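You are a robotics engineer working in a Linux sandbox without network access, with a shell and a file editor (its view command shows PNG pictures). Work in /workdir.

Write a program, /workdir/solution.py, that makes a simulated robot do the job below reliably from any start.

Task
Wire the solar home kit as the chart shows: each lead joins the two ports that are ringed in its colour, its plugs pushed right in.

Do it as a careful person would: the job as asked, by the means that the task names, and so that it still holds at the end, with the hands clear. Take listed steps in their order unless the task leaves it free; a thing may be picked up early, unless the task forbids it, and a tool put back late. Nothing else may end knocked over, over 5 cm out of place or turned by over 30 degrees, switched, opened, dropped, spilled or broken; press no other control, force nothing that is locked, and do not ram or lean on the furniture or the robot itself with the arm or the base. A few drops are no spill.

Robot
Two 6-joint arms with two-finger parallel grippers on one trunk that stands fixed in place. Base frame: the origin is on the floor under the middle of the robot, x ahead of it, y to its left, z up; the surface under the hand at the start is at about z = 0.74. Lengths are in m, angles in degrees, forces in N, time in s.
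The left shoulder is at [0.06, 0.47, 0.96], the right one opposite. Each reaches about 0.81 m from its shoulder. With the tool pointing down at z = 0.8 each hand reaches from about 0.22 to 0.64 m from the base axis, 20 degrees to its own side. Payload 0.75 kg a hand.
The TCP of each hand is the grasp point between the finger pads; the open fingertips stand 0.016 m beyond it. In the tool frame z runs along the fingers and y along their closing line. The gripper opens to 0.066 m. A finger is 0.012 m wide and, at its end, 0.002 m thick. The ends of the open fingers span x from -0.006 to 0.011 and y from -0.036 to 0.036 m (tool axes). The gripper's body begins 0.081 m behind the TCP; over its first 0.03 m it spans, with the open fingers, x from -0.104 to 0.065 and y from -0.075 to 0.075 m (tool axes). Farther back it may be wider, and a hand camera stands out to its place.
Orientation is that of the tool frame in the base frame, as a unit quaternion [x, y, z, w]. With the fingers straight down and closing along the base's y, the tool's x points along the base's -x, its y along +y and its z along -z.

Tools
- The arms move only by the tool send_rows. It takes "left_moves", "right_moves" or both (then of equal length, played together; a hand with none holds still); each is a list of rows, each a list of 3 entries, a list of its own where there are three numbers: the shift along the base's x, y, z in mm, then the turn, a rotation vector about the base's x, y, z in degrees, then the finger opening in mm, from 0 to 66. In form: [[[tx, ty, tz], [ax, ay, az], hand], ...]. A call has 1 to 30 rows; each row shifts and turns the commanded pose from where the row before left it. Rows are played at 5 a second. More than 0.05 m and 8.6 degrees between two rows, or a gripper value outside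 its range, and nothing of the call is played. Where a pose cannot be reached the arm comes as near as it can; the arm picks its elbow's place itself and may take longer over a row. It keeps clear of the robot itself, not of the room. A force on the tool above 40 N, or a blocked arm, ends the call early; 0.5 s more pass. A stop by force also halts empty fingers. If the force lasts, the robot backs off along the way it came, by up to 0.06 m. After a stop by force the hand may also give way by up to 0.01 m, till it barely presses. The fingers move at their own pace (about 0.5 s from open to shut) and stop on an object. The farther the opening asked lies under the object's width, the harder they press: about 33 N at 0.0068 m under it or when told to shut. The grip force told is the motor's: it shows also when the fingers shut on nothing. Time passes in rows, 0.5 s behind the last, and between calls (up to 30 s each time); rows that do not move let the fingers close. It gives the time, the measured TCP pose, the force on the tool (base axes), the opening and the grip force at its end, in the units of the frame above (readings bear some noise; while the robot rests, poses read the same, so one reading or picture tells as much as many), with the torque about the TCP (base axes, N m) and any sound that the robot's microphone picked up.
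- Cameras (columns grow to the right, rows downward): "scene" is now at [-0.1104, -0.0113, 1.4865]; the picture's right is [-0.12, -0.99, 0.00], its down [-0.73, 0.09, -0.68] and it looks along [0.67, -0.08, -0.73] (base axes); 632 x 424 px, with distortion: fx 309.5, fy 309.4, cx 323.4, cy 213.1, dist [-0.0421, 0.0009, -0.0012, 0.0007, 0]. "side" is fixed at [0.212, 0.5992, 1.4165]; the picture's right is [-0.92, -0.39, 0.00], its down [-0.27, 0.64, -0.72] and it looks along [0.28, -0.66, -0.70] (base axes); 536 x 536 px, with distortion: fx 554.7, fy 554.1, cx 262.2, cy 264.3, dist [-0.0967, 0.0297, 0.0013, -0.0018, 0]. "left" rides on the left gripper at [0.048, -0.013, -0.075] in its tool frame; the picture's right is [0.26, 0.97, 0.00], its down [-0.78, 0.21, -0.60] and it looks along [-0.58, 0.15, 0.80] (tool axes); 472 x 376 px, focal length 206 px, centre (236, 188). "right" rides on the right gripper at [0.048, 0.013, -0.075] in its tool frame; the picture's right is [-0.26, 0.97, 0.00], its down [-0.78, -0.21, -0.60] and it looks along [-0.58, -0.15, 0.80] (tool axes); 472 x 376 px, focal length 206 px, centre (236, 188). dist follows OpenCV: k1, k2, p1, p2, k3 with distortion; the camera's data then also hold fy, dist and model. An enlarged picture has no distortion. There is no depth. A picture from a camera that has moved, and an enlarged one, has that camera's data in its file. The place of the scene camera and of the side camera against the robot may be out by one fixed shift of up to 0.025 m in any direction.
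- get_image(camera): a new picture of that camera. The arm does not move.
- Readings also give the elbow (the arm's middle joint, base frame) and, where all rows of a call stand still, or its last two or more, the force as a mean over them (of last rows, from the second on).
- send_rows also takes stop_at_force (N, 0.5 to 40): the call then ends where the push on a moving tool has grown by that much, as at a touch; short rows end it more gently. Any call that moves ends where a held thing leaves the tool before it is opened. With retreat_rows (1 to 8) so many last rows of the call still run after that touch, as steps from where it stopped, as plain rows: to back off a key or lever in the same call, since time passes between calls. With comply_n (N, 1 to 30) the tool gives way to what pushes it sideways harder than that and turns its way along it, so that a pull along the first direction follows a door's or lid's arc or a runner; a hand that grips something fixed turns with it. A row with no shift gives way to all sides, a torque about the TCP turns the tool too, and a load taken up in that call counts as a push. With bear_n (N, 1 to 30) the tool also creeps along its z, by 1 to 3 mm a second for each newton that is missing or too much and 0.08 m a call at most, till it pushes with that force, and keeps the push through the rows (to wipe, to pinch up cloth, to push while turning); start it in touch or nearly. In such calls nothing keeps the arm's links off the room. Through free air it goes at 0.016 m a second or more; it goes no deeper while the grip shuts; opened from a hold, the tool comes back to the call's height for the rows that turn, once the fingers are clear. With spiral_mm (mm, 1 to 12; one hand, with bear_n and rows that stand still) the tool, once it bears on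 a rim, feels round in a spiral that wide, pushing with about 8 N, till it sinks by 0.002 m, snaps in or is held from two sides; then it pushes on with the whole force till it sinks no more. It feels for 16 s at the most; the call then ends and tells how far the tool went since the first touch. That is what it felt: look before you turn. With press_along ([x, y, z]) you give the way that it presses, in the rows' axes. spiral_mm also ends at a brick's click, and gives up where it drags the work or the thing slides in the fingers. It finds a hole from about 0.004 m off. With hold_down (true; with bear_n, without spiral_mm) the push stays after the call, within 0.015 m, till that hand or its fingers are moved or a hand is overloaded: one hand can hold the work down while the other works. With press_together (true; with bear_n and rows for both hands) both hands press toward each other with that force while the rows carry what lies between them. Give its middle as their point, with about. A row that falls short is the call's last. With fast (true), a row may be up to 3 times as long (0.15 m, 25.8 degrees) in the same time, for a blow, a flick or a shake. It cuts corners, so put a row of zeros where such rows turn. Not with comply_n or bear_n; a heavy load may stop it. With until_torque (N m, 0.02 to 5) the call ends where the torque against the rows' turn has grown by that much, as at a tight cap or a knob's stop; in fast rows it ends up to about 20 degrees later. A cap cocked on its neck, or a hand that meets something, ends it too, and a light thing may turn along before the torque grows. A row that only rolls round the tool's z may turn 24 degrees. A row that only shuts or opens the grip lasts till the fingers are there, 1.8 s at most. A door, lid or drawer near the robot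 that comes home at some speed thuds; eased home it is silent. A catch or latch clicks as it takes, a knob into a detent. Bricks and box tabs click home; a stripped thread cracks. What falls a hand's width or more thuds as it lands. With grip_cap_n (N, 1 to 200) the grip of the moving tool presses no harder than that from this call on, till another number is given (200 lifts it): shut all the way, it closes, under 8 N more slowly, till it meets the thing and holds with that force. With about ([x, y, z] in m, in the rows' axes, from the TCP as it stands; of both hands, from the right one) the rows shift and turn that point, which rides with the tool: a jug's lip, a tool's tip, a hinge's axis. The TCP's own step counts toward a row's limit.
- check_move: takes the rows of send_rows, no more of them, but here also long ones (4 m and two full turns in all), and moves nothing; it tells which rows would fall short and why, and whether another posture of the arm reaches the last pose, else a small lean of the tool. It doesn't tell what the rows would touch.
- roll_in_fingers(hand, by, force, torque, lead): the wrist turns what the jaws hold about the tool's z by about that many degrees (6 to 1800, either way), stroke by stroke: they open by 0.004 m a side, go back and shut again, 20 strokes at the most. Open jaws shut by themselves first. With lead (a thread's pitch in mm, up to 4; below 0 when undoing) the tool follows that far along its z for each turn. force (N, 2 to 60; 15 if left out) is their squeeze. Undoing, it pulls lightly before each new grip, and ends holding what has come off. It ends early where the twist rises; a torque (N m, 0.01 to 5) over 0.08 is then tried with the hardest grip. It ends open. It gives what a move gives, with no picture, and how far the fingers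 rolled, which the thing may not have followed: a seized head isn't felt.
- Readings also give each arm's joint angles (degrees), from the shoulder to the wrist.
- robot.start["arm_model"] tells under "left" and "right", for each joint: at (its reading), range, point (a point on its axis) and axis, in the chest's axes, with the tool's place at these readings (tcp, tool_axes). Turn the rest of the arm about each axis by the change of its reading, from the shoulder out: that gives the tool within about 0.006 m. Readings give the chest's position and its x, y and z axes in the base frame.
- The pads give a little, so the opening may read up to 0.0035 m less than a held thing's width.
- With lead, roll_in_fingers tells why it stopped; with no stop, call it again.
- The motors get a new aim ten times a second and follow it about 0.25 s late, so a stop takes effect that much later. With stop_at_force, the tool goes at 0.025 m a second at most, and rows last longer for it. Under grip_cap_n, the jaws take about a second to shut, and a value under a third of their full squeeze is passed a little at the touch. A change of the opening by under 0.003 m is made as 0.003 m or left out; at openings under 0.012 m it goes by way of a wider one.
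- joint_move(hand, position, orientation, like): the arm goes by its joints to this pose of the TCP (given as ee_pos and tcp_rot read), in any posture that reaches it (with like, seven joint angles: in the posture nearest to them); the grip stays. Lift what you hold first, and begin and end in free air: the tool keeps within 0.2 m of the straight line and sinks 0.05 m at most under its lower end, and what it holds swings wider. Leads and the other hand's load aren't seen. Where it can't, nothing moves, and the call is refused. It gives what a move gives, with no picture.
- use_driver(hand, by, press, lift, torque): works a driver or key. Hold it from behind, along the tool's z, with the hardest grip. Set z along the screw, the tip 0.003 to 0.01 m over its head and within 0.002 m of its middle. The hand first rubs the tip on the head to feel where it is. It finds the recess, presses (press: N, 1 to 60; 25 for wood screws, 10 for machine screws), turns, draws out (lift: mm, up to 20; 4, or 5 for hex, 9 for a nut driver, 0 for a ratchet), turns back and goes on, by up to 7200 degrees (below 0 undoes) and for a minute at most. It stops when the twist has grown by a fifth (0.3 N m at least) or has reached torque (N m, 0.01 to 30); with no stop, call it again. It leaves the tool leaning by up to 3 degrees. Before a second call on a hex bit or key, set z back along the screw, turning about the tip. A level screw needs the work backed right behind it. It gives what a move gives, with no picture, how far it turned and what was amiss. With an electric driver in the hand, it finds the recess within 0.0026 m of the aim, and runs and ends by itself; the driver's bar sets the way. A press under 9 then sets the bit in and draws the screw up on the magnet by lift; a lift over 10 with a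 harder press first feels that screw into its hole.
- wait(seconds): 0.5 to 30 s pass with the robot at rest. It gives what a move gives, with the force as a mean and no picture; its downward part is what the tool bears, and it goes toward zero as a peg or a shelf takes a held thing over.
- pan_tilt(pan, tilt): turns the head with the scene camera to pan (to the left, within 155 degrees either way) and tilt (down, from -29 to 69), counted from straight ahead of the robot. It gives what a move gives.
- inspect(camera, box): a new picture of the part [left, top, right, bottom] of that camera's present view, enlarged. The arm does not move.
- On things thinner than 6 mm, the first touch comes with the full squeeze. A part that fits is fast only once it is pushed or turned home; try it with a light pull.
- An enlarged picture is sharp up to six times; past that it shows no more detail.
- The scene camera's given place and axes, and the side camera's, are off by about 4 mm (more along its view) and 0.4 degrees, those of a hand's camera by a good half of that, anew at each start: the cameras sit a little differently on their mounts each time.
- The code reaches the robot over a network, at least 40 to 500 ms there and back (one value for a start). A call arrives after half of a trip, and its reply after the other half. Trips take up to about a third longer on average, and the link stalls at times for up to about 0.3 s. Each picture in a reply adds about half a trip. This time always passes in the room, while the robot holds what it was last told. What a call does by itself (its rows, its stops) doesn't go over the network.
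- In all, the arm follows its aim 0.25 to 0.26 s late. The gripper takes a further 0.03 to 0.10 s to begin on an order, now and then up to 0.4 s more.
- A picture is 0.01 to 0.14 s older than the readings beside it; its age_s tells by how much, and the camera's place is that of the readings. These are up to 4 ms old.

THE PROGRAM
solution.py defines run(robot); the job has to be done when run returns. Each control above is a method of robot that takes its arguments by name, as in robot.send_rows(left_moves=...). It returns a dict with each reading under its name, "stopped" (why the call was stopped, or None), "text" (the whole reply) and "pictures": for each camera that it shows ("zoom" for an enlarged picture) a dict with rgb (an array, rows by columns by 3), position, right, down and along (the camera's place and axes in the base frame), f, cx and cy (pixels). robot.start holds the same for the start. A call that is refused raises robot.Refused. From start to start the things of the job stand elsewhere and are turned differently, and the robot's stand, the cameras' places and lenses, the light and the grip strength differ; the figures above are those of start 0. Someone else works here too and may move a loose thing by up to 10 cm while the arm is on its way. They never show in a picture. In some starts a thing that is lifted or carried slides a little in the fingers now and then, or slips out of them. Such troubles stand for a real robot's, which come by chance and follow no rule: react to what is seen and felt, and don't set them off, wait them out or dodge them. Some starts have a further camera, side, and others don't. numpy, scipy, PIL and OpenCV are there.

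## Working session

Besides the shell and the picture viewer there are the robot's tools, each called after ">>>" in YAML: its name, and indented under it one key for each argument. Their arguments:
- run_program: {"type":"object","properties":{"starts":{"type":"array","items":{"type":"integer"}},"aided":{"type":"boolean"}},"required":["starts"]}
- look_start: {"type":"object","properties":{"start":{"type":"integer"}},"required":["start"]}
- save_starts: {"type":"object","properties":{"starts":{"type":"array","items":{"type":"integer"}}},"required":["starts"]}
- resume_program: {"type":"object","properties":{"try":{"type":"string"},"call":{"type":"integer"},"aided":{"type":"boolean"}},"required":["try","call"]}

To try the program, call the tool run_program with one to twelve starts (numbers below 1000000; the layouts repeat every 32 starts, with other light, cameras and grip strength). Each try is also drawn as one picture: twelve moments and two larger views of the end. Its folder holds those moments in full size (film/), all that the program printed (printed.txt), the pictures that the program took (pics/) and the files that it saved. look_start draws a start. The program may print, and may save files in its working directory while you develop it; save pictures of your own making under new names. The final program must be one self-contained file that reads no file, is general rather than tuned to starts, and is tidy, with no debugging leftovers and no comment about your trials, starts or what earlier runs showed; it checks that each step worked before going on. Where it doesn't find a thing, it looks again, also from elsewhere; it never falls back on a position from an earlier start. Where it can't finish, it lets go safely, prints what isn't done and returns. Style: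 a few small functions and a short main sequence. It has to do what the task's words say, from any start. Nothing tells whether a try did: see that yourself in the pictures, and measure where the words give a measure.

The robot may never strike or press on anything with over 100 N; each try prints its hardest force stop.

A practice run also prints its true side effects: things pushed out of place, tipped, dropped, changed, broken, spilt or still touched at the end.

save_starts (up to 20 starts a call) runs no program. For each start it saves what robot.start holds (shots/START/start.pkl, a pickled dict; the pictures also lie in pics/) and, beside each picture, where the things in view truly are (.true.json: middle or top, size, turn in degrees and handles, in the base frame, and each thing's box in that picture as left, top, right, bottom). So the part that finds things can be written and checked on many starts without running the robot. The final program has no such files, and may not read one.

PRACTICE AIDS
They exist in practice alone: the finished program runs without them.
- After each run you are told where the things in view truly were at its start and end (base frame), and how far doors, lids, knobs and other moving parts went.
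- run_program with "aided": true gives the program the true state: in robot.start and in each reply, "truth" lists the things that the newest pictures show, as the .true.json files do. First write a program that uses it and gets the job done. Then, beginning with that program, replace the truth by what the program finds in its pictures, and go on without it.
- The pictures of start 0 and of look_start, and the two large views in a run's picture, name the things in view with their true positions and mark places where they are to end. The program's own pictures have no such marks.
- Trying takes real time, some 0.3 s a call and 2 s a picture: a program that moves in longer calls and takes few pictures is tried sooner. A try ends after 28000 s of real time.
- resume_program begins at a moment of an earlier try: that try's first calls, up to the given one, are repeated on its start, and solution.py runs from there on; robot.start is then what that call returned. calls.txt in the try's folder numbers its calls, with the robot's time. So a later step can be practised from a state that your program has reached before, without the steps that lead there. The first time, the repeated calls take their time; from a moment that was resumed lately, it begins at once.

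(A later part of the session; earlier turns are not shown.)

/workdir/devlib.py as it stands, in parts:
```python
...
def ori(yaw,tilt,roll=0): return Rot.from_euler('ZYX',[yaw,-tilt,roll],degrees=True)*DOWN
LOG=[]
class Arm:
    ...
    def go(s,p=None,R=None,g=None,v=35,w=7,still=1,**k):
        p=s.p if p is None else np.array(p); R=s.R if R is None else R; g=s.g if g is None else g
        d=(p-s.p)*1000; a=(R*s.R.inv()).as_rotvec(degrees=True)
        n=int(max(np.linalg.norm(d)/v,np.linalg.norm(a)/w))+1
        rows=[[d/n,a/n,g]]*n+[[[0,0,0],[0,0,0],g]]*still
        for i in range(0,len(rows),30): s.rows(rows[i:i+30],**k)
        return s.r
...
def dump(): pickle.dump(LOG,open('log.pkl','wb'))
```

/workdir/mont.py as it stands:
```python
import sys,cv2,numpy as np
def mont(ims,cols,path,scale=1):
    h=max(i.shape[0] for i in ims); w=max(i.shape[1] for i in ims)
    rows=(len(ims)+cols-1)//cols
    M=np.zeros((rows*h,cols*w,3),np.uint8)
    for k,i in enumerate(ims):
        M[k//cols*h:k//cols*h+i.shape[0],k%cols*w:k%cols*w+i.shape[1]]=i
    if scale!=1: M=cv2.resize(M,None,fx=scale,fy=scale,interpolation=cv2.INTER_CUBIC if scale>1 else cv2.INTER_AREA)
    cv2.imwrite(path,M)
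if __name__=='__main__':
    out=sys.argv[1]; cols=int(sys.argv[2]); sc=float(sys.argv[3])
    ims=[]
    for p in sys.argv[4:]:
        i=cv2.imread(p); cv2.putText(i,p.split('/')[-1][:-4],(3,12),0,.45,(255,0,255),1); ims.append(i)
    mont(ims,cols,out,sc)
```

View /workdir/v/a.png

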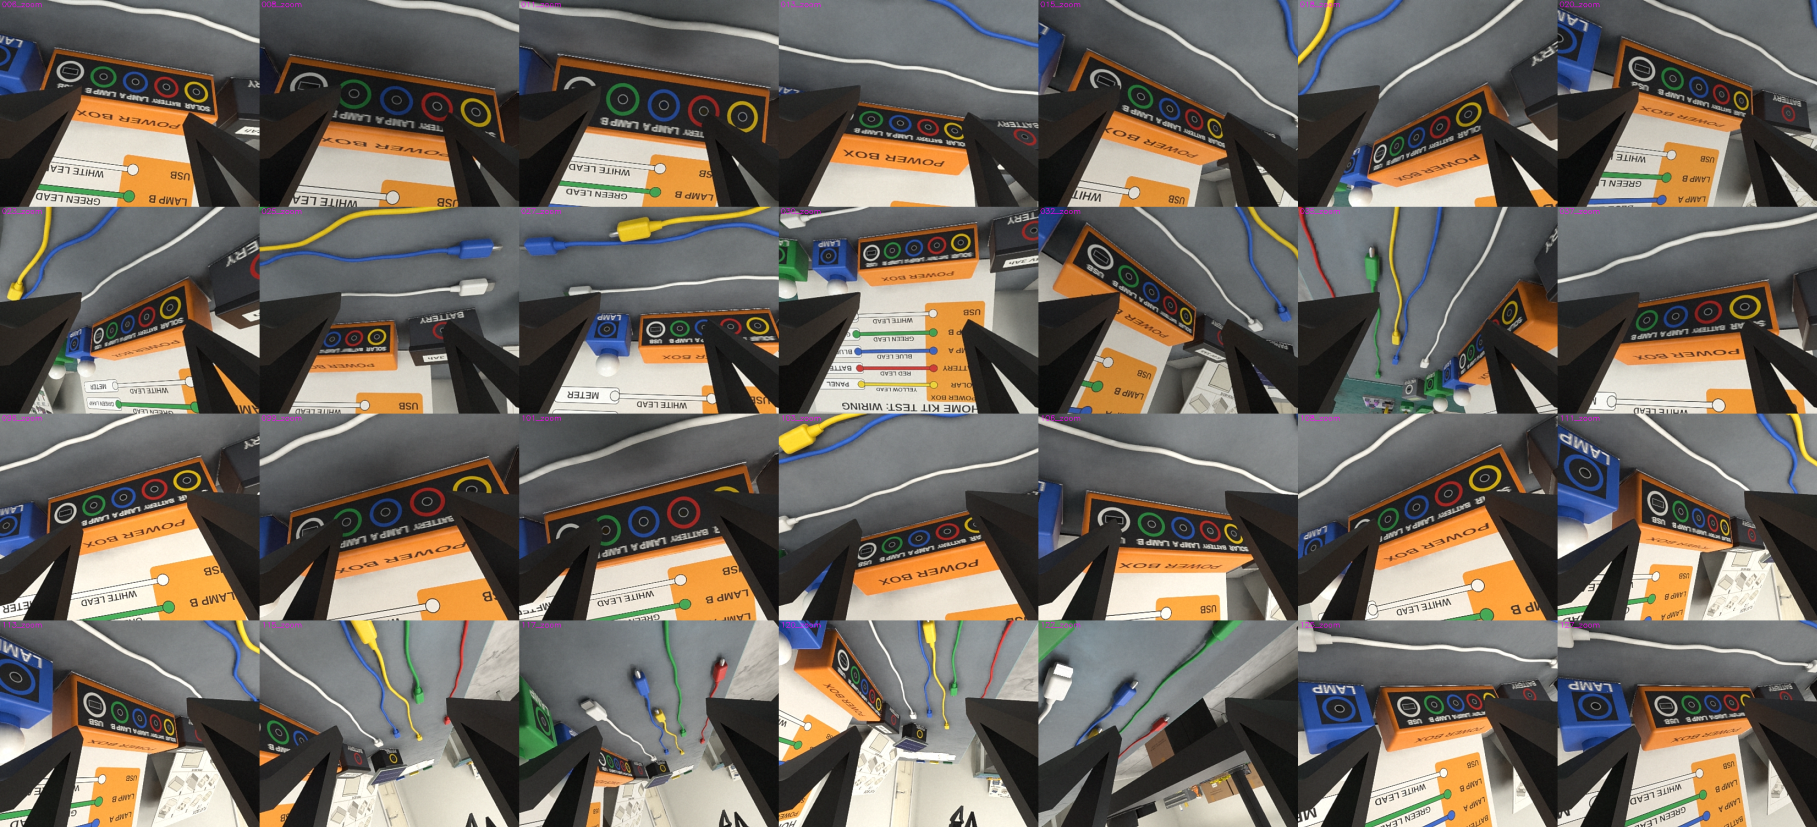

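```bash
cd /workdir; python3 -c "
import pickle
L=pickle.load(open('runs/005_start0/log.pkl','rb'))
for e in L[1:]:
    if e['tag']!='cal': continue
    r=e['r']; h=e['hand']
    extra=[l for l in r['text'].split('\n') if not l.startswith(('left','right','chest','head','time'))]
    print(h,r[h+'_joint angles'],extra)
"
```

```text
left [56.7, 44.7, 0.0, 66.8, -27.8, 55.6, 69.5] []
left [54.1, 52.3, 0.0, 60.4, -27.9, 53.8, 67.9] []
left [59.9, 51.7, 0.0, 73.8, -61.7, 46.5, 100.6] []
left [52.8, 50.0, 0.0, 52.5, -6.6, 72.6, 54.3] []
left [57.5, 69.4, 0.0, 19.6, -20.1, 88.8, 78.3] []
left [44.0, 35.0, 0.0, 87.3, 1.5, 39.1, -5.4] []
left [64.0, 69.4, 0.0, 22.1, -34.7, 88.8, 81.5] []
left [43.5, 24.6, 0.0, 109.2, 5.2, 13.1, -13.6] []
left [51.1, 23.2, 0.0, 103.4, -18.1, 39.4, 46.8] []
left [61.8, 46.3, 0.0, 60.6, -16.6, 60.2, 51.3] []
left [67.4, 24.6, 0.0, 95.8, -53.3, 48.9, 81.5] []
left [61.4, 69.8, 0.0, 13.4, -25.0, 98.3, 91.2] []
left [36.1, 26.2, 0.0, 96.6, 27.0, 46.8, -66.8] []
left [48.9, 38.1, 0.0, 82.8, -13.5, 37.3, 31.7] []
right [58.8, 53.2, 0.0, 50.6, -26.2, 63.2, 67.5] []
right [56.2, 61.0, 0.0, 43.1, -26.0, 62.4, 65.5] []
right [61.9, 58.3, 0.0, 60.4, -55.9, 51.7, 93.5] []
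right [54.9, 61.8, 0.0, 29.8, -6.4, 83.8, 55.6] []
right [49.9, 41.7, 0.0, 79.4, -11.2, 34.0, 22.9] []
right [59.5, 69.4, 0.0, 22.0, -26.7, 79.2, 73.5] []
right [43.1, 29.3, 0.0, 106.6, 58.2, 7.6, -72.8] []
right [45.2, 29.3, 0.0, 106.3, 35.8, 4.7, -45.0] []
right [36.7, 33.1, 0.0, 95.2, 57.0, 46.6, -87.4] []
right [16.8, 23.8, 0.0, 113.4, 56.3, 54.4, -106.8] []
right [33.9, 9.1, 0.0, 120.1, 62.2, 30.4, -110.9] []
right [22.1, 50.0, 0.0, 62.5, 28.0, 101.6, -125.5] []
right [44.8, 27.0, 0.0, 108.3, 25.4, 4.1, -11.4] []
right [44.8, 27.0, 0.0, 108.0, 27.6, 4.5, -15.3] []
```

```bash
cd /workdir; cat > cal1.py <<'EOF'
import pickle,numpy as np,cv2,sys
from scipy.optimize import least_squares
from scipy.spatial.transform import Rotation as Rot
from scipy.ndimage import map_coordinates
np.set_printoptions(precision=4,suppress=True,linewidth=170)
def axes(p): 
    return Rot.from_matrix(np.array([p['right'],p['down'],p['along']]).T).as_matrix()
def proj(p,X,R=None,t=None):
    R=axes(p) if R is None else R; t=np.array(p['position']) if t is None else t
    c=(X-t)@R
    return c[...,:2]/c[...,2:]*p['f']+[p['cx']-.5,p['cy']-.5]
def ringblobs(p):
    im=cv2.GaussianBlur(p['rgb'],(0,0),.8); hsv=cv2.cvtColor(im,cv2.COLOR_RGB2HSV).astype(int); H,S,V=hsv.transpose(2,0,1)
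    m={0:(H>20)&(H<35)&(S>120)&(V>70),1:((H<6)|(H>170))&(S>120)&(V>55),2:(H>100)&(H<120)&(S>110)&(V>55),3:(H>55)&(H<85)&(S>100)&(V>45),4:(S<50)&(V>105)}
    out={}
    for k,mm in m.items():
        cs,hi=cv2.findContours(mm.astype(np.uint8),cv2.RETR_CCOMP,cv2.CHAIN_APPROX_NONE)
        for c,h in zip(cs,hi[0] if cs else []):
            if h[3]>=0 and len(c)>40:
                e=cv2.fitEllipse(c); a=np.pi*e[1][0]*e[1][1]/4
                if abs(cv2.contourArea(c)/a-1)<.025 and abs(cv2.contourArea(cs[h[3]])/a-1.6)<.4: out.setdefault(k,[]).append(e)
    return out
def edges(p,R,t,k,S,r0):
    a=np.linspace(0,2*np.pi,72,endpoint=False); rr=np.linspace(r0-.004,r0+.004,81)
    X=np.zeros((72,81,3)); X[...,1]=(2-k)*S+np.cos(a)[:,None]*rr; X[...,2]=np.sin(a)[:,None]*rr
    uv=proj(p,X,R,t); V=p['rgb'].astype(float); V=V.max(2)
    pr=map_coordinates(cv2.GaussianBlur(V,(0,0),.7),[uv[...,1],uv[...,0]],order=1,cval=0)
    g=np.gradient(pr,axis=1); res=[]
    for i in range(72):
        hi=pr[i].max(); lo=max(pr[i,:8].mean(),pr[i,-6:].mean())
        if hi<1.7*lo or hi<45: continue
        th=(hi+lo)/2; w=np.where(pr[i]>th)[0]; i0,i1=w[0],w[-1]
        if i0<1 or i1>79 or not 18<i1-i0<38 or len(w)!=i1-i0+1: continue
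        s0=i0-(pr[i,i0]-th)/(pr[i,i0]-pr[i,i0-1]); s1=i1+(pr[i,i1]-th)/(pr[i,i1]-pr[i,i1+1])
        m=(s0+s1)/2
        res.append([np.interp(m,range(81),uv[i,:,0]),np.interp(m,range(81),uv[i,:,1]),k,(s1-s0)*1e-4])
    return res
def back(p,uv,R,t):
    d=np.c_[(uv-[p['cx']-.5,p['cy']-.5])/p['f'],np.ones(len(uv))]@R.T
    return t+d*(-t[0]/d[:,0])[:,None]
def pose(p,C,S=.034,r0=.0122,free=False):
    b=ringblobs(p); R=axes(p); t=np.array(p['position'])-C
    pts=[]
    for k,es in b.items():
        pr=proj(p,np.array([0,(2-k)*S,0]),R,t); e=min(es,key=lambda e:np.hypot(*(pr-e[0])))
        if np.hypot(*(pr-e[0]))<90: pts.append((k,e[0]))
    if len(pts)<2: return None
    X=np.array([[0,(2-k)*S,0] for k,_ in pts]); U=np.array([u for _,u in pts])
    x=least_squares(lambda x:np.r_[(proj(p,X,Rot.from_rotvec(x[:3]).as_matrix()@R,t+x[3:])-U).ravel(),x[:3]*30,x[3:]*100],np.zeros(6),loss='soft_l1').x
    x=np.r_[x,r0]
    for it in range(4):
        E=np.array(sum([edges(p,Rot.from_rotvec(x[:3]).as_matrix()@R,t+x[3:6],k,S,x[6]) for k in range(5)],[]))
        if len(E)<80: return None
        def f(x):
            P=back(p,E[:,:2],Rot.from_rotvec(x[:3]).as_matrix()@R,t+x[3:6])
            return np.r_[(np.hypot(P[:,1]-(2-E[:,2])*S,P[:,2])-x[6])*1e3,(x[6]-r0)*(1 if free else 1e6)]
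        s=least_squares(f,x,loss='cauchy',f_scale=.1,x_scale=[.01]*3+[.001]*4); x=s.x
    return Rot.from_rotvec(x[:3]).as_matrix()@R,t+x[3:6],x,len(E),np.median(abs(s.fun)),np.median(E[:,3])
if __name__=='__main__':
    L=pickle.load(open('runs/005_start0/log.pkl','rb'))
    C=np.array([0.535,0.02,0.765])
    for e in L:
        o=pose(e['pic'],C,free=e['tag']!='step')
        if o is None: print(e['tag'],None); continue
        x=o[2]; print(e['tag'],e.get('hand'),np.degrees(x[:3]).round(2),(x[3:]*1000).round(2),o[3],round(o[4],3),round(o[5]*1000,2))
EOF
python3 cal1.py
```

```text
scene None [ 0.28 -0.08  0.44] [20.88 -2.57 -2.02 11.91] 360 0.013 3.02
cal left [ 2.31 -3.65 -4.37] [20.44 -6.96 -5.34 11.91] 360 0.013 3.32
cal left [ 2.44 -3.53 -4.45] [21.23 -7.37 -6.62 11.92] 309 0.012 3.16
cal left [ 2.34 -2.79 -5.33] [ 18.45 -10.4   -6.87  11.92] 288 0.011 3.14
cal None
cal left [ 2.47 -3.87 -2.53] [21.64 -8.81 -8.09 11.89] 333 0.015 3.34
cal left [ 2.58 -3.37 -4.8 ] [22.2   2.49 -6.16 11.89] 347 0.02 3.41
cal left [ 2.21 -4.03 -2.8 ] [20.81 -9.85 -5.74 11.9 ] 359 0.019 3.41
cal left [ 2.41 -3.24 -5.35] [20.4   2.92 -6.65 11.88] 322 0.023 3.5
cal left [ 2.   -3.29 -5.38] [19.55  1.29 -5.99 11.87] 213 0.021 3.57
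cal left [ 1.86 -4.15 -3.92] [18.26 -5.24 -6.67 11.9 ] 303 0.018 3.44
cal left [ 1.98 -3.39 -5.04] [17.23 -5.68 -3.29 11.9 ] 360 0.016 3.5
cal left [ 2.07 -4.17 -2.16] [21.29 -9.13 -5.4  11.89] 309 0.021 3.42
cal left [ 3.07 -3.5  -4.4 ] [24.11  8.48 -5.2  11.85] 177 0.044 3.55
cal left [ 2.42 -3.4  -4.84] [20.74 -1.83 -6.34 11.91] 288 0.013 3.29
step left [ 2.6  -1.03 -4.59] [21.72 -3.75 -0.73 12.2 ] 304 0.113 3.18
step left [ 2.61 -1.11 -4.57] [21.79 -3.92 -0.8  12.2 ] 302 0.111 3.18
step left [ 2.62 -1.08 -4.57] [21.87 -4.13 -0.99 12.2 ] 298 0.105 3.17
step left [ 2.65 -1.19 -4.55] [21.71 -3.87 -1.19 12.2 ] 296 0.102 3.17
step left [ 2.69 -1.2  -4.5 ] [21.66 -4.15 -1.15 12.2 ] 296 0.104 3.16
step left [ 2.63 -1.13 -4.52] [21.72 -4.3  -1.15 12.2 ] 295 0.102 3.16
step left [ 2.55 -1.01 -4.63] [21.87 -3.78 -0.76 12.2 ] 298 0.101 3.17
step left [ 2.54 -0.83 -4.63] [22.28 -3.99 -0.22 12.2 ] 296 0.111 3.17
step left [ 2.69 -1.09 -4.26] [20.17 -4.84 -0.64 12.2 ] 290 0.111 3.19
step left [ 2.72 -1.15 -4.25] [19.94 -4.8  -0.55 12.2 ] 293 0.112 3.18
step left [ 2.71 -1.19 -4.2 ] [19.39 -4.7  -0.64 12.2 ] 294 0.111 3.18
step left [ 2.7  -1.2  -4.23] [19.3  -4.76 -0.92 12.2 ] 296 0.108 3.19
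step left [ 2.67 -1.15 -4.27] [19.44 -4.63 -0.81 12.2 ] 295 0.111 3.19
step left [ 2.26 -0.84 -4.95] [21.77 -2.81 -0.62 12.2 ] 294 0.096 3.18
step left [ 2.7  -1.18 -4.27] [19.55 -4.66 -0.72 12.2 ] 293 0.103 3.18
step left [ 2.72 -1.2  -4.23] [19.82 -4.62 -0.85 12.2 ] 291 0.114 3.19
step left [ 2.75 -1.26 -4.18] [19.72 -4.8  -0.91 12.2 ] 291 0.11 3.18
step left [ 2.73 -1.21 -4.25] [19.98 -4.59 -0.71 12.2 ] 292 0.109 3.19
step left [ 2.7  -1.13 -4.3 ] [20.44 -4.47 -0.56 12.2 ] 293 0.111 3.19
step left [ 2.71 -1.16 -4.27] [20.26 -4.59 -0.47 12.2 ] 294 0.108 3.18
step left [ 2.72 -1.15 -4.3 ] [20.42 -4.61 -0.56 12.2 ] 292 0.11 3.19
step left [ 2.75 -1.23 -4.25] [20.17 -4.71 -0.7  12.2 ] 292 0.105 3.19
step left [ 2.69 -1.13 -4.32] [20.53 -4.56 -0.53 12.2 ] 292 0.113 3.19
step left [ 2.72 -1.15 -4.32] [20.57 -4.6  -0.53 12.2 ] 291 0.11 3.19
cal right [ 1.57 -2.36  0.61] [19.37  9.33 -1.37 11.91] 360 0.014 3.29
cal right [ 1.43 -2.33  0.6 ] [20.29  9.42 -2.61 11.92] 275 0.013 3.14
cal right [ 1.86 -1.48  1.86] [16.27 11.53 -3.8  11.92] 234 0.011 3.12
cal None
cal None
cal right [ 1.48 -2.58  0.27] [19.67 10.21 -1.85 11.91] 310 0.014 3.24
cal None
cal None
cal None
cal None
cal None
cal None
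cal None
cal None
```

```bash
cd /workdir
cat > exp.py <<'EOF'
def run(robot):
    A={h:Arm(robot,h) for h in ('left','right')}
    park={'left':[0.22,0.52,1.02],'right':[0.22,-0.52,1.02]}
    for h in A: A[h].go(park[h],ori(0,0),66)
    robot.pan_tilt(pan=0,tilt=52)
    p=robot.get_image(camera='scene')['pictures']['scene']; LOG.append(dict(tag='full',pic=p))
    c=np.array([p['right'],p['down'],p['along']])@(np.array([.42,.02,.75])-p['position'])
    u,v=c[:2]/c[2]*p['f']+[p['cx'],p['cy']]
    w=p['f']/1450*632; h=w*424/632
    for j in (-.5,.5):
        for i in (-1,0,1):
            x,y=u+i*w*.97,v+j*h*.97
            z=robot.inspect(camera='scene',box=[round(x-w/2),round(y-h/2),round(x+w/2),round(y+h/2)])
            LOG.append(dict(tag='tile',pic=z['pictures']['zoom'],truth=z.get('truth')))
    dump()
EOF
cat devlib.py exp.py > solution.py
```

```text
(no output)
```

>>> run_program:
  starts: [0]
  aided: true

```text
start 0: the program ran to its end; ended at 8 s after 10 calls; force stops 0; side effects: none; picture: runs/006_start0/film.png
truly, at the start (base frame, m): yellow test lead middle [0.37, 0.114, 0.743]; yellow plug middle [0.358, 0.284, 0.746], turned 4.0 degrees; yellow plug middle [0.382, -0.056, 0.746], turned -176.0 degrees; red test lead middle [0.289, 0.067, 0.743]; red plug middle [0.287, 0.237, 0.746], turned 0.0 degrees; red plug middle [0.289, -0.104, 0.746], turned -180.0 degrees; blue test lead middle [0.396, 0.022, 0.743]; blue plug middle [0.404, 0.193, 0.746], turned -3.0 degrees; blue plug middle [0.387, -0.148, 0.746], turned 177.0 degrees; green test lead middle [0.347, -0.092, 0.743]; green plug middle [0.346, 0.079, 0.746], turned 0.0 degrees; green plug middle [0.347, -0.263, 0.746], turned -180.0 degrees; white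 test lead middle [0.451, 0.032, 0.743]; white plug middle [0.45, 0.202, 0.746], turned 0.0 degrees; white plug middle [0.451, -0.139, 0.746], turned -180.0 degrees; wiring chart middle [0.667, -0.051, 0.904], turned -94.0 degrees
truly, at the end (base frame, m): yellow test lead middle [0.37, 0.114, 0.743]; yellow plug middle [0.358, 0.284, 0.746], turned 4.0 degrees; yellow plug middle [0.382, -0.056, 0.746], turned -176.0 degrees; red test lead middle [0.289, 0.067, 0.743]; red plug middle [0.287, 0.237, 0.746], turned 0.0 degrees; red plug middle [0.289, -0.104, 0.746], turned -180.0 degrees; blue test lead middle [0.396, 0.022, 0.743]; blue plug middle [0.404, 0.193, 0.746], turned -3.0 degrees; blue plug middle [0.387, -0.148, 0.746], turned 177.0 degrees; green test lead middle [0.347, -0.092, 0.743]; green plug middle [0.346, 0.079, 0.746], turned 0.0 degrees; green plug middle [0.347, -0.263, 0.746], turned -180.0 degrees; white test lead middle [0.451, 0.032, 0.743]; white plug middle [0.45, 0.202, 0.746], turned 0.0 degrees; white plug middle [0.451, -0.139, 0.746], turned -180.0 degrees; lantern cell middle [0.302, -0.58, 0.756], turned -90.0 degrees
truly, parts that move: white flat box right front ear turns from 90 (shut) to 0 (open) degrees: -0 at the start, -0 to -0 on the way, -0 at the end
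```

>>> run_program:
  starts: [3,11,13,14,18,21,24,25,26]
  aided: true

```text
start 3: the program ran to its end; ended at 10 s after 10 calls; force stops 0; side effects: none; picture: runs/007_start3/film.png
truly, at the start (base frame, m): yellow test lead middle [0.432, -0.045, 0.743]; yellow plug middle [0.416, 0.125, 0.746], turned 5.0 degrees; yellow plug middle [0.447, -0.215, 0.746], turned -175.0 degrees; red test lead middle [0.376, -0.01, 0.743]; red plug middle [0.364, 0.16, 0.746], turned 4.0 degrees; red plug middle [0.402, -0.178, 0.746], turned -164.0 degrees; blue test lead middle [0.47, -0.143, 0.743]; blue plug middle [0.465, 0.028, 0.746], turned 2.0 degrees; blue plug middle [0.474, -0.314, 0.746], turned -178.0 degrees; green test lead middle [0.387, -0.147, 0.743]; green plug middle [0.414, 0.022, 0.746], turned -9.0 degrees; green plug middle [0.36, -0.316, 0.746], turned 172.0 degrees; white test lead middle [0.508, -0.055, 0.743]; white plug middle [0.498, 0.115, 0.746], turned 3.0 degrees; white plug middle [0.517, -0.225, 0.746], turned -177.0 degrees; wiring chart middle [0.735, -0.181, 0.904], turned -88.0 degrees
truly, at the end (base frame, m): yellow test lead middle [0.432, -0.045, 0.743]; yellow plug middle [0.416, 0.125, 0.746], turned 5.0 degrees; yellow plug middle [0.447, -0.215, 0.746], turned -175.0 degrees; red test lead middle [0.376, -0.01, 0.743]; red plug middle [0.364, 0.16, 0.746], turned 4.0 degrees; red plug middle [0.402, -0.178, 0.746], turned -164.0 degrees; blue test lead middle [0.47, -0.143, 0.743]; blue plug middle [0.465, 0.028, 0.746], turned 2.0 degrees; blue plug middle [0.474, -0.314, 0.746], turned -178.0 degrees; green test lead middle [0.387, -0.147, 0.743]; green plug middle [0.414, 0.022,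 0.746], turned -9.0 degrees; green plug middle [0.36, -0.316, 0.746], turned 172.0 degrees; white test lead middle [0.508, -0.055, 0.743]; white plug middle [0.498, 0.115, 0.746], turned 3.0 degrees; white plug middle [0.517, -0.225, 0.746], turned -177.0 degrees; lantern cell middle [0.351, -0.681, 0.756], turned -90.0 degrees
truly, parts that move: white flat box right front ear turns from 90 (shut) to 0 (open) degrees: -0 at the start, -0 to -0 on the way, -0 at the end

start 11: the program ran to its end; ended at 10 s after 10 calls; force stops 0; side effects: none; picture: runs/007_start11/film.png
truly, at the start (base frame, m): yellow test lead middle [0.362, 0.214, 0.743]; yellow plug middle [0.343, 0.383, 0.746], turned 7.0 degrees; yellow plug middle [0.376, 0.043, 0.746], turned -174.0 degrees; red test lead middle [0.298, 0.195, 0.743]; red plug middle [0.287, 0.366, 0.746], turned 3.0 degrees; red plug middle [0.308, 0.025, 0.746], turned -177.0 degrees; blue test lead middle [0.408, 0.059, 0.743]; blue plug middle [0.414, 0.23, 0.746], turned -2.0 degrees; blue plug middle [0.4, -0.111, 0.746], turned 178.0 degrees; green test lead middle [0.348, 0.119, 0.743]; green plug middle [0.347, 0.29, 0.746], turned -2.0 degrees; green plug middle [0.348, -0.052, 0.746], turned -180.0 degrees; white test lead middle [0.434, 0.168, 0.743]; white plug middle [0.424, 0.339, 0.746], turned 3.0 degrees; white plug middle [0.442, -0.002, 0.746], turned -177.0 degrees; wiring chart middle [0.692, 0.161, 0.904], turned -89.0 degrees
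truly, at the end (base frame, m): yellow test lead middle [0.362, 0.214, 0.743]; yellow plug middle [0.343, 0.383, 0.746], turned 7.0 degrees; yellow plug middle [0.376, 0.043, 0.746], turned -174.0 degrees; red test lead middle [0.298, 0.195, 0.743]; red plug middle [0.287, 0.366, 0.746], turned 3.0 degrees; red plug middle [0.308, 0.025, 0.746], turned -177.0 degrees; blue test lead middle [0.408, 0.059, 0.743]; blue plug middle [0.414, 0.23, 0.746], turned -2.0 degrees; blue plug middle [0.4, -0.111, 0.746], turned 178.0 degrees; green test lead middle [0.348, 0.119, 0.743]; green plug middle [0.347, 0.29, 0.746], turned -2.0 degrees; green plug middle [0.348, -0.052, 0.746], turned -180.0 degrees; white test lead middle [0.434, 0.168, 0.743]; white plug middle [0.424, 0.339, 0.746], turned 3.0 degrees; white plug middle [0.442, -0.002, 0.746], turned -177.0 degrees; dimmer board middle [0.315, -0.556, 0.777], turned -90.0 degrees

start 13: the program ran to its end; ended at 8 s after 10 calls; force stops 0; side effects: none; picture: runs/007_start13/film.png
truly, at the start (base frame, m): yellow test lead middle [0.473, 0.168, 0.743]; yellow plug middle [0.462, 0.337, 0.746], turned 0.0 degrees; yellow plug middle [0.453, 0.003, 0.746], turned 157.0 degrees; red test lead middle [0.392, 0.16, 0.743]; red plug middle [0.39, 0.329, 0.746], turned -8.0 degrees; red plug middle [0.393, -0.008, 0.746], turned 170.0 degrees; blue test lead middle [0.467, 0.066, 0.743]; blue plug middle [0.429, 0.231, 0.746], turned 19.0 degrees; blue plug middle [0.474, -0.104, 0.746], turned -178.0 degrees; green test lead middle [0.373, 0.069, 0.744]; green plug middle [0.403, 0.236, 0.746], turned -7.0 degrees; green plug middle [0.352, -0.1, 0.746], turned 178.0 degrees;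 white test lead middle [0.498, 0.133, 0.743]; white plug middle [0.497, 0.303, 0.746], turned 0.0 degrees; white plug middle [0.497, -0.038, 0.746], turned -180.0 degrees; wiring chart middle [0.742, 0.059, 0.904], turned -88.0 degrees
truly, at the end (base frame, m): yellow test lead middle [0.473, 0.168, 0.743]; yellow plug middle [0.462, 0.337, 0.746], turned 0.0 degrees; yellow plug middle [0.453, 0.003, 0.746], turned 157.0 degrees; red test lead middle [0.392, 0.16, 0.743]; red plug middle [0.39, 0.329, 0.746], turned -8.0 degrees; red plug middle [0.393, -0.008, 0.746], turned 170.0 degrees; blue test lead middle [0.467, 0.066, 0.743]; blue plug middle [0.429, 0.231, 0.746], turned 19.0 degrees; blue plug middle [0.474, -0.104, 0.746], turned -178.0 degrees; green test lead middle [0.373, 0.069, 0.744]; green plug middle [0.403, 0.236, 0.746], turned -7.0 degrees; green plug middle [0.352, -0.1, 0.746], turned 178.0 degrees; white test lead middle [0.498, 0.133, 0.743]; white plug middle [0.497, 0.303, 0.746], turned 0.0 degrees; white plug middle [0.497, -0.038, 0.746], turned -180.0 degrees; dimmer board middle [0.365, -0.556, 0.777], turned -90.0 degrees

start 14: the program ran to its end; ended at 10 s after 10 calls; force stops 0; side effects: none; picture: runs/007_start14/film.png
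truly, at the start (base frame, m): yellow test lead middle [0.325, -0.038, 0.743]; yellow plug middle [0.308, 0.132, 0.746], turned 6.0 degrees; yellow plug middle [0.341, -0.208, 0.746], turned -174.0 degrees; red test lead middle [0.253, -0.026, 0.744]; red plug middle [0.24, 0.144, 0.746], turned 4.0 degrees; red plug middle [0.267, -0.196, 0.746], turned -170.0 degrees; blue test lead middle [0.369, -0.121, 0.743]; blue plug middle [0.367, 0.049, 0.746], turned 0.0 degrees; blue plug middle [0.369, -0.292, 0.746], turned -180.0 degrees; green test lead middle [0.284, -0.202, 0.743]; green plug middle [0.236, -0.039, 0.746], turned 6.0 degrees; green plug middle [0.337, -0.365, 0.746], turned -164.0 degrees; white test lead middle [0.383, -0.049, 0.743]; white plug middle [0.381, 0.122, 0.746], turned 0.0 degrees; white plug middle [0.383, -0.219, 0.746], turned -180.0 degrees; wiring chart middle [0.62, -0.202, 0.904], turned -90.0 degrees
truly, at the end (base frame, m): yellow test lead middle [0.325, -0.038, 0.743]; yellow plug middle [0.308, 0.132, 0.746], turned 6.0 degrees; yellow plug middle [0.341, -0.208, 0.746], turned -174.0 degrees; red test lead middle [0.253, -0.026, 0.744]; red plug middle [0.24, 0.144, 0.746], turned 4.0 degrees; red plug middle [0.267, -0.196, 0.746], turned -170.0 degrees; blue test lead middle [0.369, -0.121, 0.743]; blue plug middle [0.367, 0.049, 0.746], turned 0.0 degrees; blue plug middle [0.369, -0.292, 0.746], turned -180.0 degrees; green test lead middle [0.284, -0.202, 0.743]; green plug middle [0.236, -0.039, 0.746], turned 6.0 degrees; green plug middle [0.337, -0.365, 0.746], turned -164.0 degrees; white test lead middle [0.383, -0.049, 0.743]; white plug middle [0.381, 0.122, 0.746], turned 0.0 degrees; white plug middle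 [0.383, -0.219, 0.746], turned -180.0 degrees; lantern cell middle [0.252, -0.68, 0.756], turned -90.0 degrees

start 18: the program ran to its end; ended at 9 s after 10 calls; force stops 0; side effects: none; picture: runs/007_start18/film.png
truly, at the start (base frame, m): yellow test lead middle [0.372, -0.045, 0.743]; yellow plug middle [0.371, 0.125, 0.746], turned 1.0 degrees; yellow plug middle [0.373, -0.215, 0.746], turned -180.0 degrees; red test lead middle [0.293, 0.002, 0.743]; red plug middle [0.291, 0.173, 0.746], turned 0.0 degrees; red plug middle [0.293, -0.168, 0.746], turned -180.0 degrees; blue test lead middle [0.411, -0.117, 0.743]; blue plug middle [0.414, 0.054, 0.746], turned -1.0 degrees; blue plug middle [0.406, -0.288, 0.746], turned 179.0 degrees; green test lead middle [0.385, -0.207, 0.743]; green plug middle [0.351, -0.04, 0.746], turned 18.0 degrees; green plug middle [0.404, -0.376, 0.746], turned -172.0 degrees; white test lead middle [0.439, -0.048, 0.743]; white plug middle [0.435, 0.122, 0.746], turned 1.0 degrees; white plug middle [0.441, -0.219, 0.746], turned -179.0 degrees; wiring chart middle [0.682, -0.136, 0.904], turned -90.0 degrees
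truly, at the end (base frame, m): yellow test lead middle [0.372, -0.045, 0.743]; yellow plug middle [0.371, 0.125, 0.746], turned 1.0 degrees; yellow plug middle [0.373, -0.215, 0.746], turned -180.0 degrees; red test lead middle [0.293, 0.002, 0.743]; red plug middle [0.291, 0.173, 0.746], turned 0.0 degrees; red plug middle [0.293, -0.168, 0.746], turned -180.0 degrees; blue test lead middle [0.411, -0.117, 0.743]; blue plug middle [0.414, 0.054, 0.746], turned -1.0 degrees; blue plug middle [0.406, -0.288, 0.746], turned 179.0 degrees; green test lead middle [0.385, -0.207, 0.743]; green plug middle [0.351, -0.04, 0.746], turned 18.0 degrees; green plug middle [0.404, -0.376, 0.746], turned -172.0 degrees; white test lead middle [0.439, -0.048, 0.743]; white plug middle [0.435, 0.122, 0.746], turned 1.0 degrees; white plug middle [0.441, -0.219, 0.746], turned -179.0 degrees; lantern cell middle [0.301, -0.681, 0.756], turned -90.0 degrees
truly, parts that move: white flat box right front ear turns from 90 (shut) to 0 (open) degrees: -0 at the start, -0 to -0 on the way, -0 at the end

start 21: the program ran to its end; ended at 9 s after 10 calls; force stops 0; side effects: none; picture: runs/007_start21/film.png
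truly, at the start (base frame, m): yellow test lead middle [0.429, -0.054, 0.743]; yellow plug middle [0.429, 0.117, 0.746], turned 0.0 degrees; yellow plug middle [0.428, -0.225, 0.746], turned 180.0 degrees; red test lead middle [0.376, -0.111, 0.743]; red plug middle [0.373, 0.06, 0.746], turned 1.0 degrees; red plug middle [0.377, -0.282, 0.746], turned -179.0 degrees; blue test lead middle [0.477, -0.128, 0.743]; blue plug middle [0.469, 0.043, 0.746], turned 2.0 degrees; blue plug middle [0.484, -0.299, 0.746], turned -178.0 degrees; green test lead middle [0.406, -0.149, 0.743]; green plug middle [0.405, 0.021, 0.746], turned 0.0 degrees; green plug middle [0.406, -0.32, 0.746], turned -180.0 degrees; white test lead middle [0.49, -0.038, 0.743]; white plug middle [0.479, 0.132, 0.746], turned 3.0 degrees; white plug middle [0.5, -0.208, 0.746], turned -177.0 degrees; wiring chart middle [0.739, -0.099, 0.904], turned -89.0 degrees
truly, at the end (base frame, m): yellow test lead middle [0.429, -0.054, 0.743]; yellow plug middle [0.429, 0.117, 0.746], turned 0.0 degrees; yellow plug middle [0.428, -0.225, 0.746], turned 180.0 degrees; red test lead middle [0.376, -0.111, 0.743]; red plug middle [0.373, 0.06, 0.746], turned 1.0 degrees; red plug middle [0.377, -0.282, 0.746], turned -179.0 degrees; blue test lead middle [0.477, -0.128, 0.743]; blue plug middle [0.469, 0.043, 0.746], turned 2.0 degrees; blue plug middle [0.484, -0.299, 0.746], turned -178.0 degrees; green test lead middle [0.406, -0.149, 0.743]; green plug middle [0.405, 0.021, 0.746], turned 0.0 degrees; green plug middle [0.406, -0.32, 0.746], turned -180.0 degrees; white test lead middle [0.49, -0.038, 0.743]; white plug middle [0.479, 0.132, 0.746], turned 3.0 degrees; white plug middle [0.5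, -0.208, 0.746], turned -177.0 degrees; lantern cell middle [0.351, -0.681, 0.756], turned -90.0 degrees
truly, parts that move: white flat box right front ear turns from 90 (shut) to 0 (open) degrees: -0 at the start, -0 to -0 on the way, -0 at the end

start 24: the program ran to its end; ended at 11 s after 10 calls; force stops 0; side effects: none; picture: runs/007_start24/film.png
truly, at the start (base frame, m): yellow test lead middle [0.334, -0.041, 0.743]; yellow plug middle [0.315, 0.129, 0.746], turned 3.0 degrees; yellow plug middle [0.369, -0.208, 0.746], turned -165.0 degrees; red test lead middle [0.41, 0.025, 0.744]; red plug middle [0.353, 0.183, 0.746], turned 12.0 degrees; red plug middle [0.423, -0.134, 0.746], turned 157.0 degrees; blue test lead middle [0.379, -0.139, 0.743]; blue plug middle [0.365, 0.031, 0.746], turned 6.0 degrees; blue plug middle [0.385, -0.309, 0.746], turned -179.0 degrees; green test lead middle [0.323, -0.122, 0.743]; green plug middle [0.301, 0.047, 0.746], turned 7.0 degrees; green plug middle [0.344, -0.291, 0.746], turned -175.0 degrees; white test lead middle [0.402, -0.044, 0.743]; white plug middle [0.406, 0.121, 0.746], turned 10.0 degrees; white plug middle [0.401, -0.211, 0.746], turned -166.0 degrees; wiring chart middle [0.633, -0.047, 0.904], turned -90.0 degrees
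truly, at the end (base frame, m): yellow test lead middle [0.334, -0.041, 0.743]; yellow plug middle [0.315, 0.129, 0.746], turned 3.0 degrees; yellow plug middle [0.369, -0.208, 0.746], turned -165.0 degrees; red test lead middle [0.41, 0.025, 0.744]; red plug middle [0.353, 0.183, 0.746], turned 12.0 degrees; red plug middle [0.423, -0.134, 0.746], turned 157.0 degrees; blue test lead middle [0.379, -0.139, 0.743]; blue plug middle [0.365, 0.031, 0.746], turned 6.0 degrees; blue plug middle [0.385, -0.309, 0.746], turned -179.0 degrees; green test lead middle [0.323, -0.122, 0.743]; green plug middle [0.301, 0.047, 0.746], turned 7.0 degrees; green plug middle [0.344, -0.291, 0.746], turned -175.0 degrees; white test lead middle [0.402, -0.044, 0.743]; white plug middle [0.406, 0.121, 0.746], turned 10.0 degrees; white plug middle [0.401, -0.211, 0.746], turned -166.0 degrees; lantern cell middle [0.251, -0.681, 0.756], turned -90.0 degrees
truly, parts that move: white flat box right front ear turns from 90 (shut) to 0 (open) degrees: -0 at the start, -0 to -0 on the way, -0 at the end

start 25: the program ran to its end; ended at 9 s after 10 calls; force stops 0; side effects: none; picture: runs/007_start25/film.png
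truly, at the start (base frame, m): yellow test lead middle [0.379, 0.013, 0.743]; yellow plug middle [0.377, 0.183, 0.746], turned 1.0 degrees; yellow plug middle [0.381, -0.158, 0.746], turned -179.0 degrees; red test lead middle [0.445, 0.112, 0.743]; red plug middle [0.404, 0.276, 0.746], turned 10.0 degrees; red plug middle [0.471, -0.05, 0.746], turned 169.0 degrees; blue test lead middle [0.414, -0.091, 0.743]; blue plug middle [0.423, 0.079, 0.746], turned -3.0 degrees; blue plug middle [0.403, -0.262, 0.746], turned 177.0 degrees; green test lead middle [0.326, -0.069, 0.743]; green plug middle [0.346, 0.1, 0.746], turned -7.0 degrees; green plug middle [0.305, -0.239, 0.746], turned 173.0 degrees; white test lead middle [0.468, -0.017, 0.744]; white plug middle [0.457, 0.148, 0.746], turned 21.0 degrees; white plug middle [0.455, -0.187, 0.746], turned -179.0 degrees; wiring chart middle [0.678, -0.022, 0.904], turned -87.0 degrees
truly, at the end (base frame, m): yellow test lead middle [0.379, 0.013, 0.743]; yellow plug middle [0.377, 0.183, 0.746], turned 1.0 degrees; yellow plug middle [0.381, -0.158, 0.746], turned -179.0 degrees; red test lead middle [0.445, 0.112, 0.743]; red plug middle [0.404, 0.276, 0.746], turned 10.0 degrees; red plug middle [0.471, -0.05, 0.746], turned 169.0 degrees; blue test lead middle [0.414, -0.091, 0.743]; blue plug middle [0.423, 0.079, 0.746], turned -3.0 degrees; blue plug middle [0.403, -0.262, 0.746], turned 177.0 degrees; green test lead middle [0.326, -0.069, 0.743]; green plug middle [0.346, 0.1, 0.746], turned -7.0 degrees; green plug middle [0.305, -0.239, 0.746], turned 173.0 degrees; white test lead middle [0.468, -0.017, 0.744]; white plug middle [0.457, 0.148, 0.746], turned 21.0 degrees; white plug middle [0.455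, -0.187, 0.746], turned -179.0 degrees; lantern cell middle [0.301, -0.631, 0.756], turned -90.0 degrees
truly, parts that move: white flat box right front ear turns from 90 (shut) to 0 (open) degrees: -0 at the start, -0 to -0 on the way, -0 at the end

start 26: the program ran to its end; ended at 10 s after 10 calls; force stops 0; side effects: none; picture: runs/007_start26/film.png
truly, at the start (base frame, m): yellow test lead middle [0.398, 0.061, 0.743]; yellow plug middle [0.399, 0.231, 0.746], turned 0.0 degrees; yellow plug middle [0.398, -0.11, 0.746], turned 179.0 degrees; red test lead middle [0.324, 0.084, 0.743]; red plug middle [0.289, 0.251, 0.746], turned 8.0 degrees; red plug middle [0.383, -0.075, 0.749], turned -151.0 degrees; blue test lead middle [0.462, -0.034, 0.743]; blue plug middle [0.471, 0.135, 0.746], turned 1.0 degrees; blue plug middle [0.445, -0.203, 0.746], turned 172.0 degrees; green test lead middle [0.337, -0.087, 0.743]; green plug middle [0.3, 0.08, 0.746], turned 12.0 degrees; green plug middle [0.373, -0.254, 0.746], turned -168.0 degrees; white test lead middle [0.452, 0.033, 0.744]; white plug middle [0.447, 0.203, 0.746], turned 1.0 degrees; white plug middle [0.446, -0.137, 0.748], turned 175.0 degrees; wiring chart middle [0.672, 0.026, 0.904], turned -84.0 degrees
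truly, at the end (base frame, m): yellow test lead middle [0.398, 0.061, 0.743]; yellow plug middle [0.399, 0.231, 0.746], turned 0.0 degrees; yellow plug middle [0.398, -0.11, 0.746], turned 179.0 degrees; red test lead middle [0.324, 0.084, 0.743]; red plug middle [0.289, 0.251, 0.746], turned 8.0 degrees; red plug middle [0.383, -0.075, 0.749], turned -151.0 degrees; blue test lead middle [0.462, -0.034, 0.743]; blue plug middle [0.471, 0.135, 0.746], turned 1.0 degrees; blue plug middle [0.445, -0.203, 0.746], turned 172.0 degrees; green test lead middle [0.337, -0.087, 0.743]; green plug middle [0.3, 0.08, 0.746], turned 12.0 degrees; green plug middle [0.373, -0.254, 0.746], turned -168.0 degrees; white test lead middle [0.452, 0.033, 0.744]; white plug middle [0.447, 0.203, 0.746], turned 1.0 degrees; white plug middle [0.446, -0.137, 0.748], turned 175.0 degrees; lantern cell middle [0.302, -0.58, 0.756], turned -90.0 degrees
truly, parts that move: white flat box right front ear turns from 90 (shut) to 0 (open) degrees: -0 at the start, -0 to -0 on the way, -0 at the end
```

```bash
cd /workdir; cat > st.py <<'EOF'
import pickle,glob,cv2,numpy as np
from mont import mont
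def stitch(tiles,f=1450):
    x0=min(-t['cx']*f/t['f'] for t in tiles); y0=min(-t['cy']*f/t['f'] for t in tiles)
    x1=max((t['rgb'].shape[1]-t['cx'])*f/t['f'] for t in tiles); y1=max((t['rgb'].shape[0]-t['cy'])*f/t['f'] for t in tiles)
    W,H=int(x1-x0),int(y1-y0); out=np.zeros((H,W,3),np.uint8)
    for t in tiles:
        s=f/t['f']; M=np.array([[s,0,(.5-t['cx'])*s-x0-.5],[0,s,(.5-t['cy'])*s-y0-.5]])
        cv2.warpAffine(t['rgb'],M,(W,H),out,borderMode=cv2.BORDER_TRANSPARENT)
    return dict(tiles[0],rgb=out,f=f,cx=-x0,cy=-y0)
if __name__=='__main__':
    ims=[]; D={}
    for d in sorted(glob.glob('runs/*/log.pkl'))[1:]:
        L=pickle.load(open(d,'rb')); s=int(d.split('start')[1].split('/')[0])
        p=stitch([e['pic'] for e in L if e['tag']=='tile']); tr={}
        for e in L[1:]:
            for t in e['truth']: tr[(t['name'],tuple(t['centre']))]=t
        D[s]=dict(pic=p,truth=list(tr.values()),full=L[0]['pic'])
        i=p['rgb'][...,::-1].copy(); cv2.putText(i,str(s),(10,50),0,2,(255,0,255),3); ims.append(i)
    pickle.dump(D,open('mosaics.pkl','wb'))
    mont(ims,2,'v/a.png',.5); print(ims[0].shape)
EOF
python3 st.py
```

```text
(858, 1903, 3)
```

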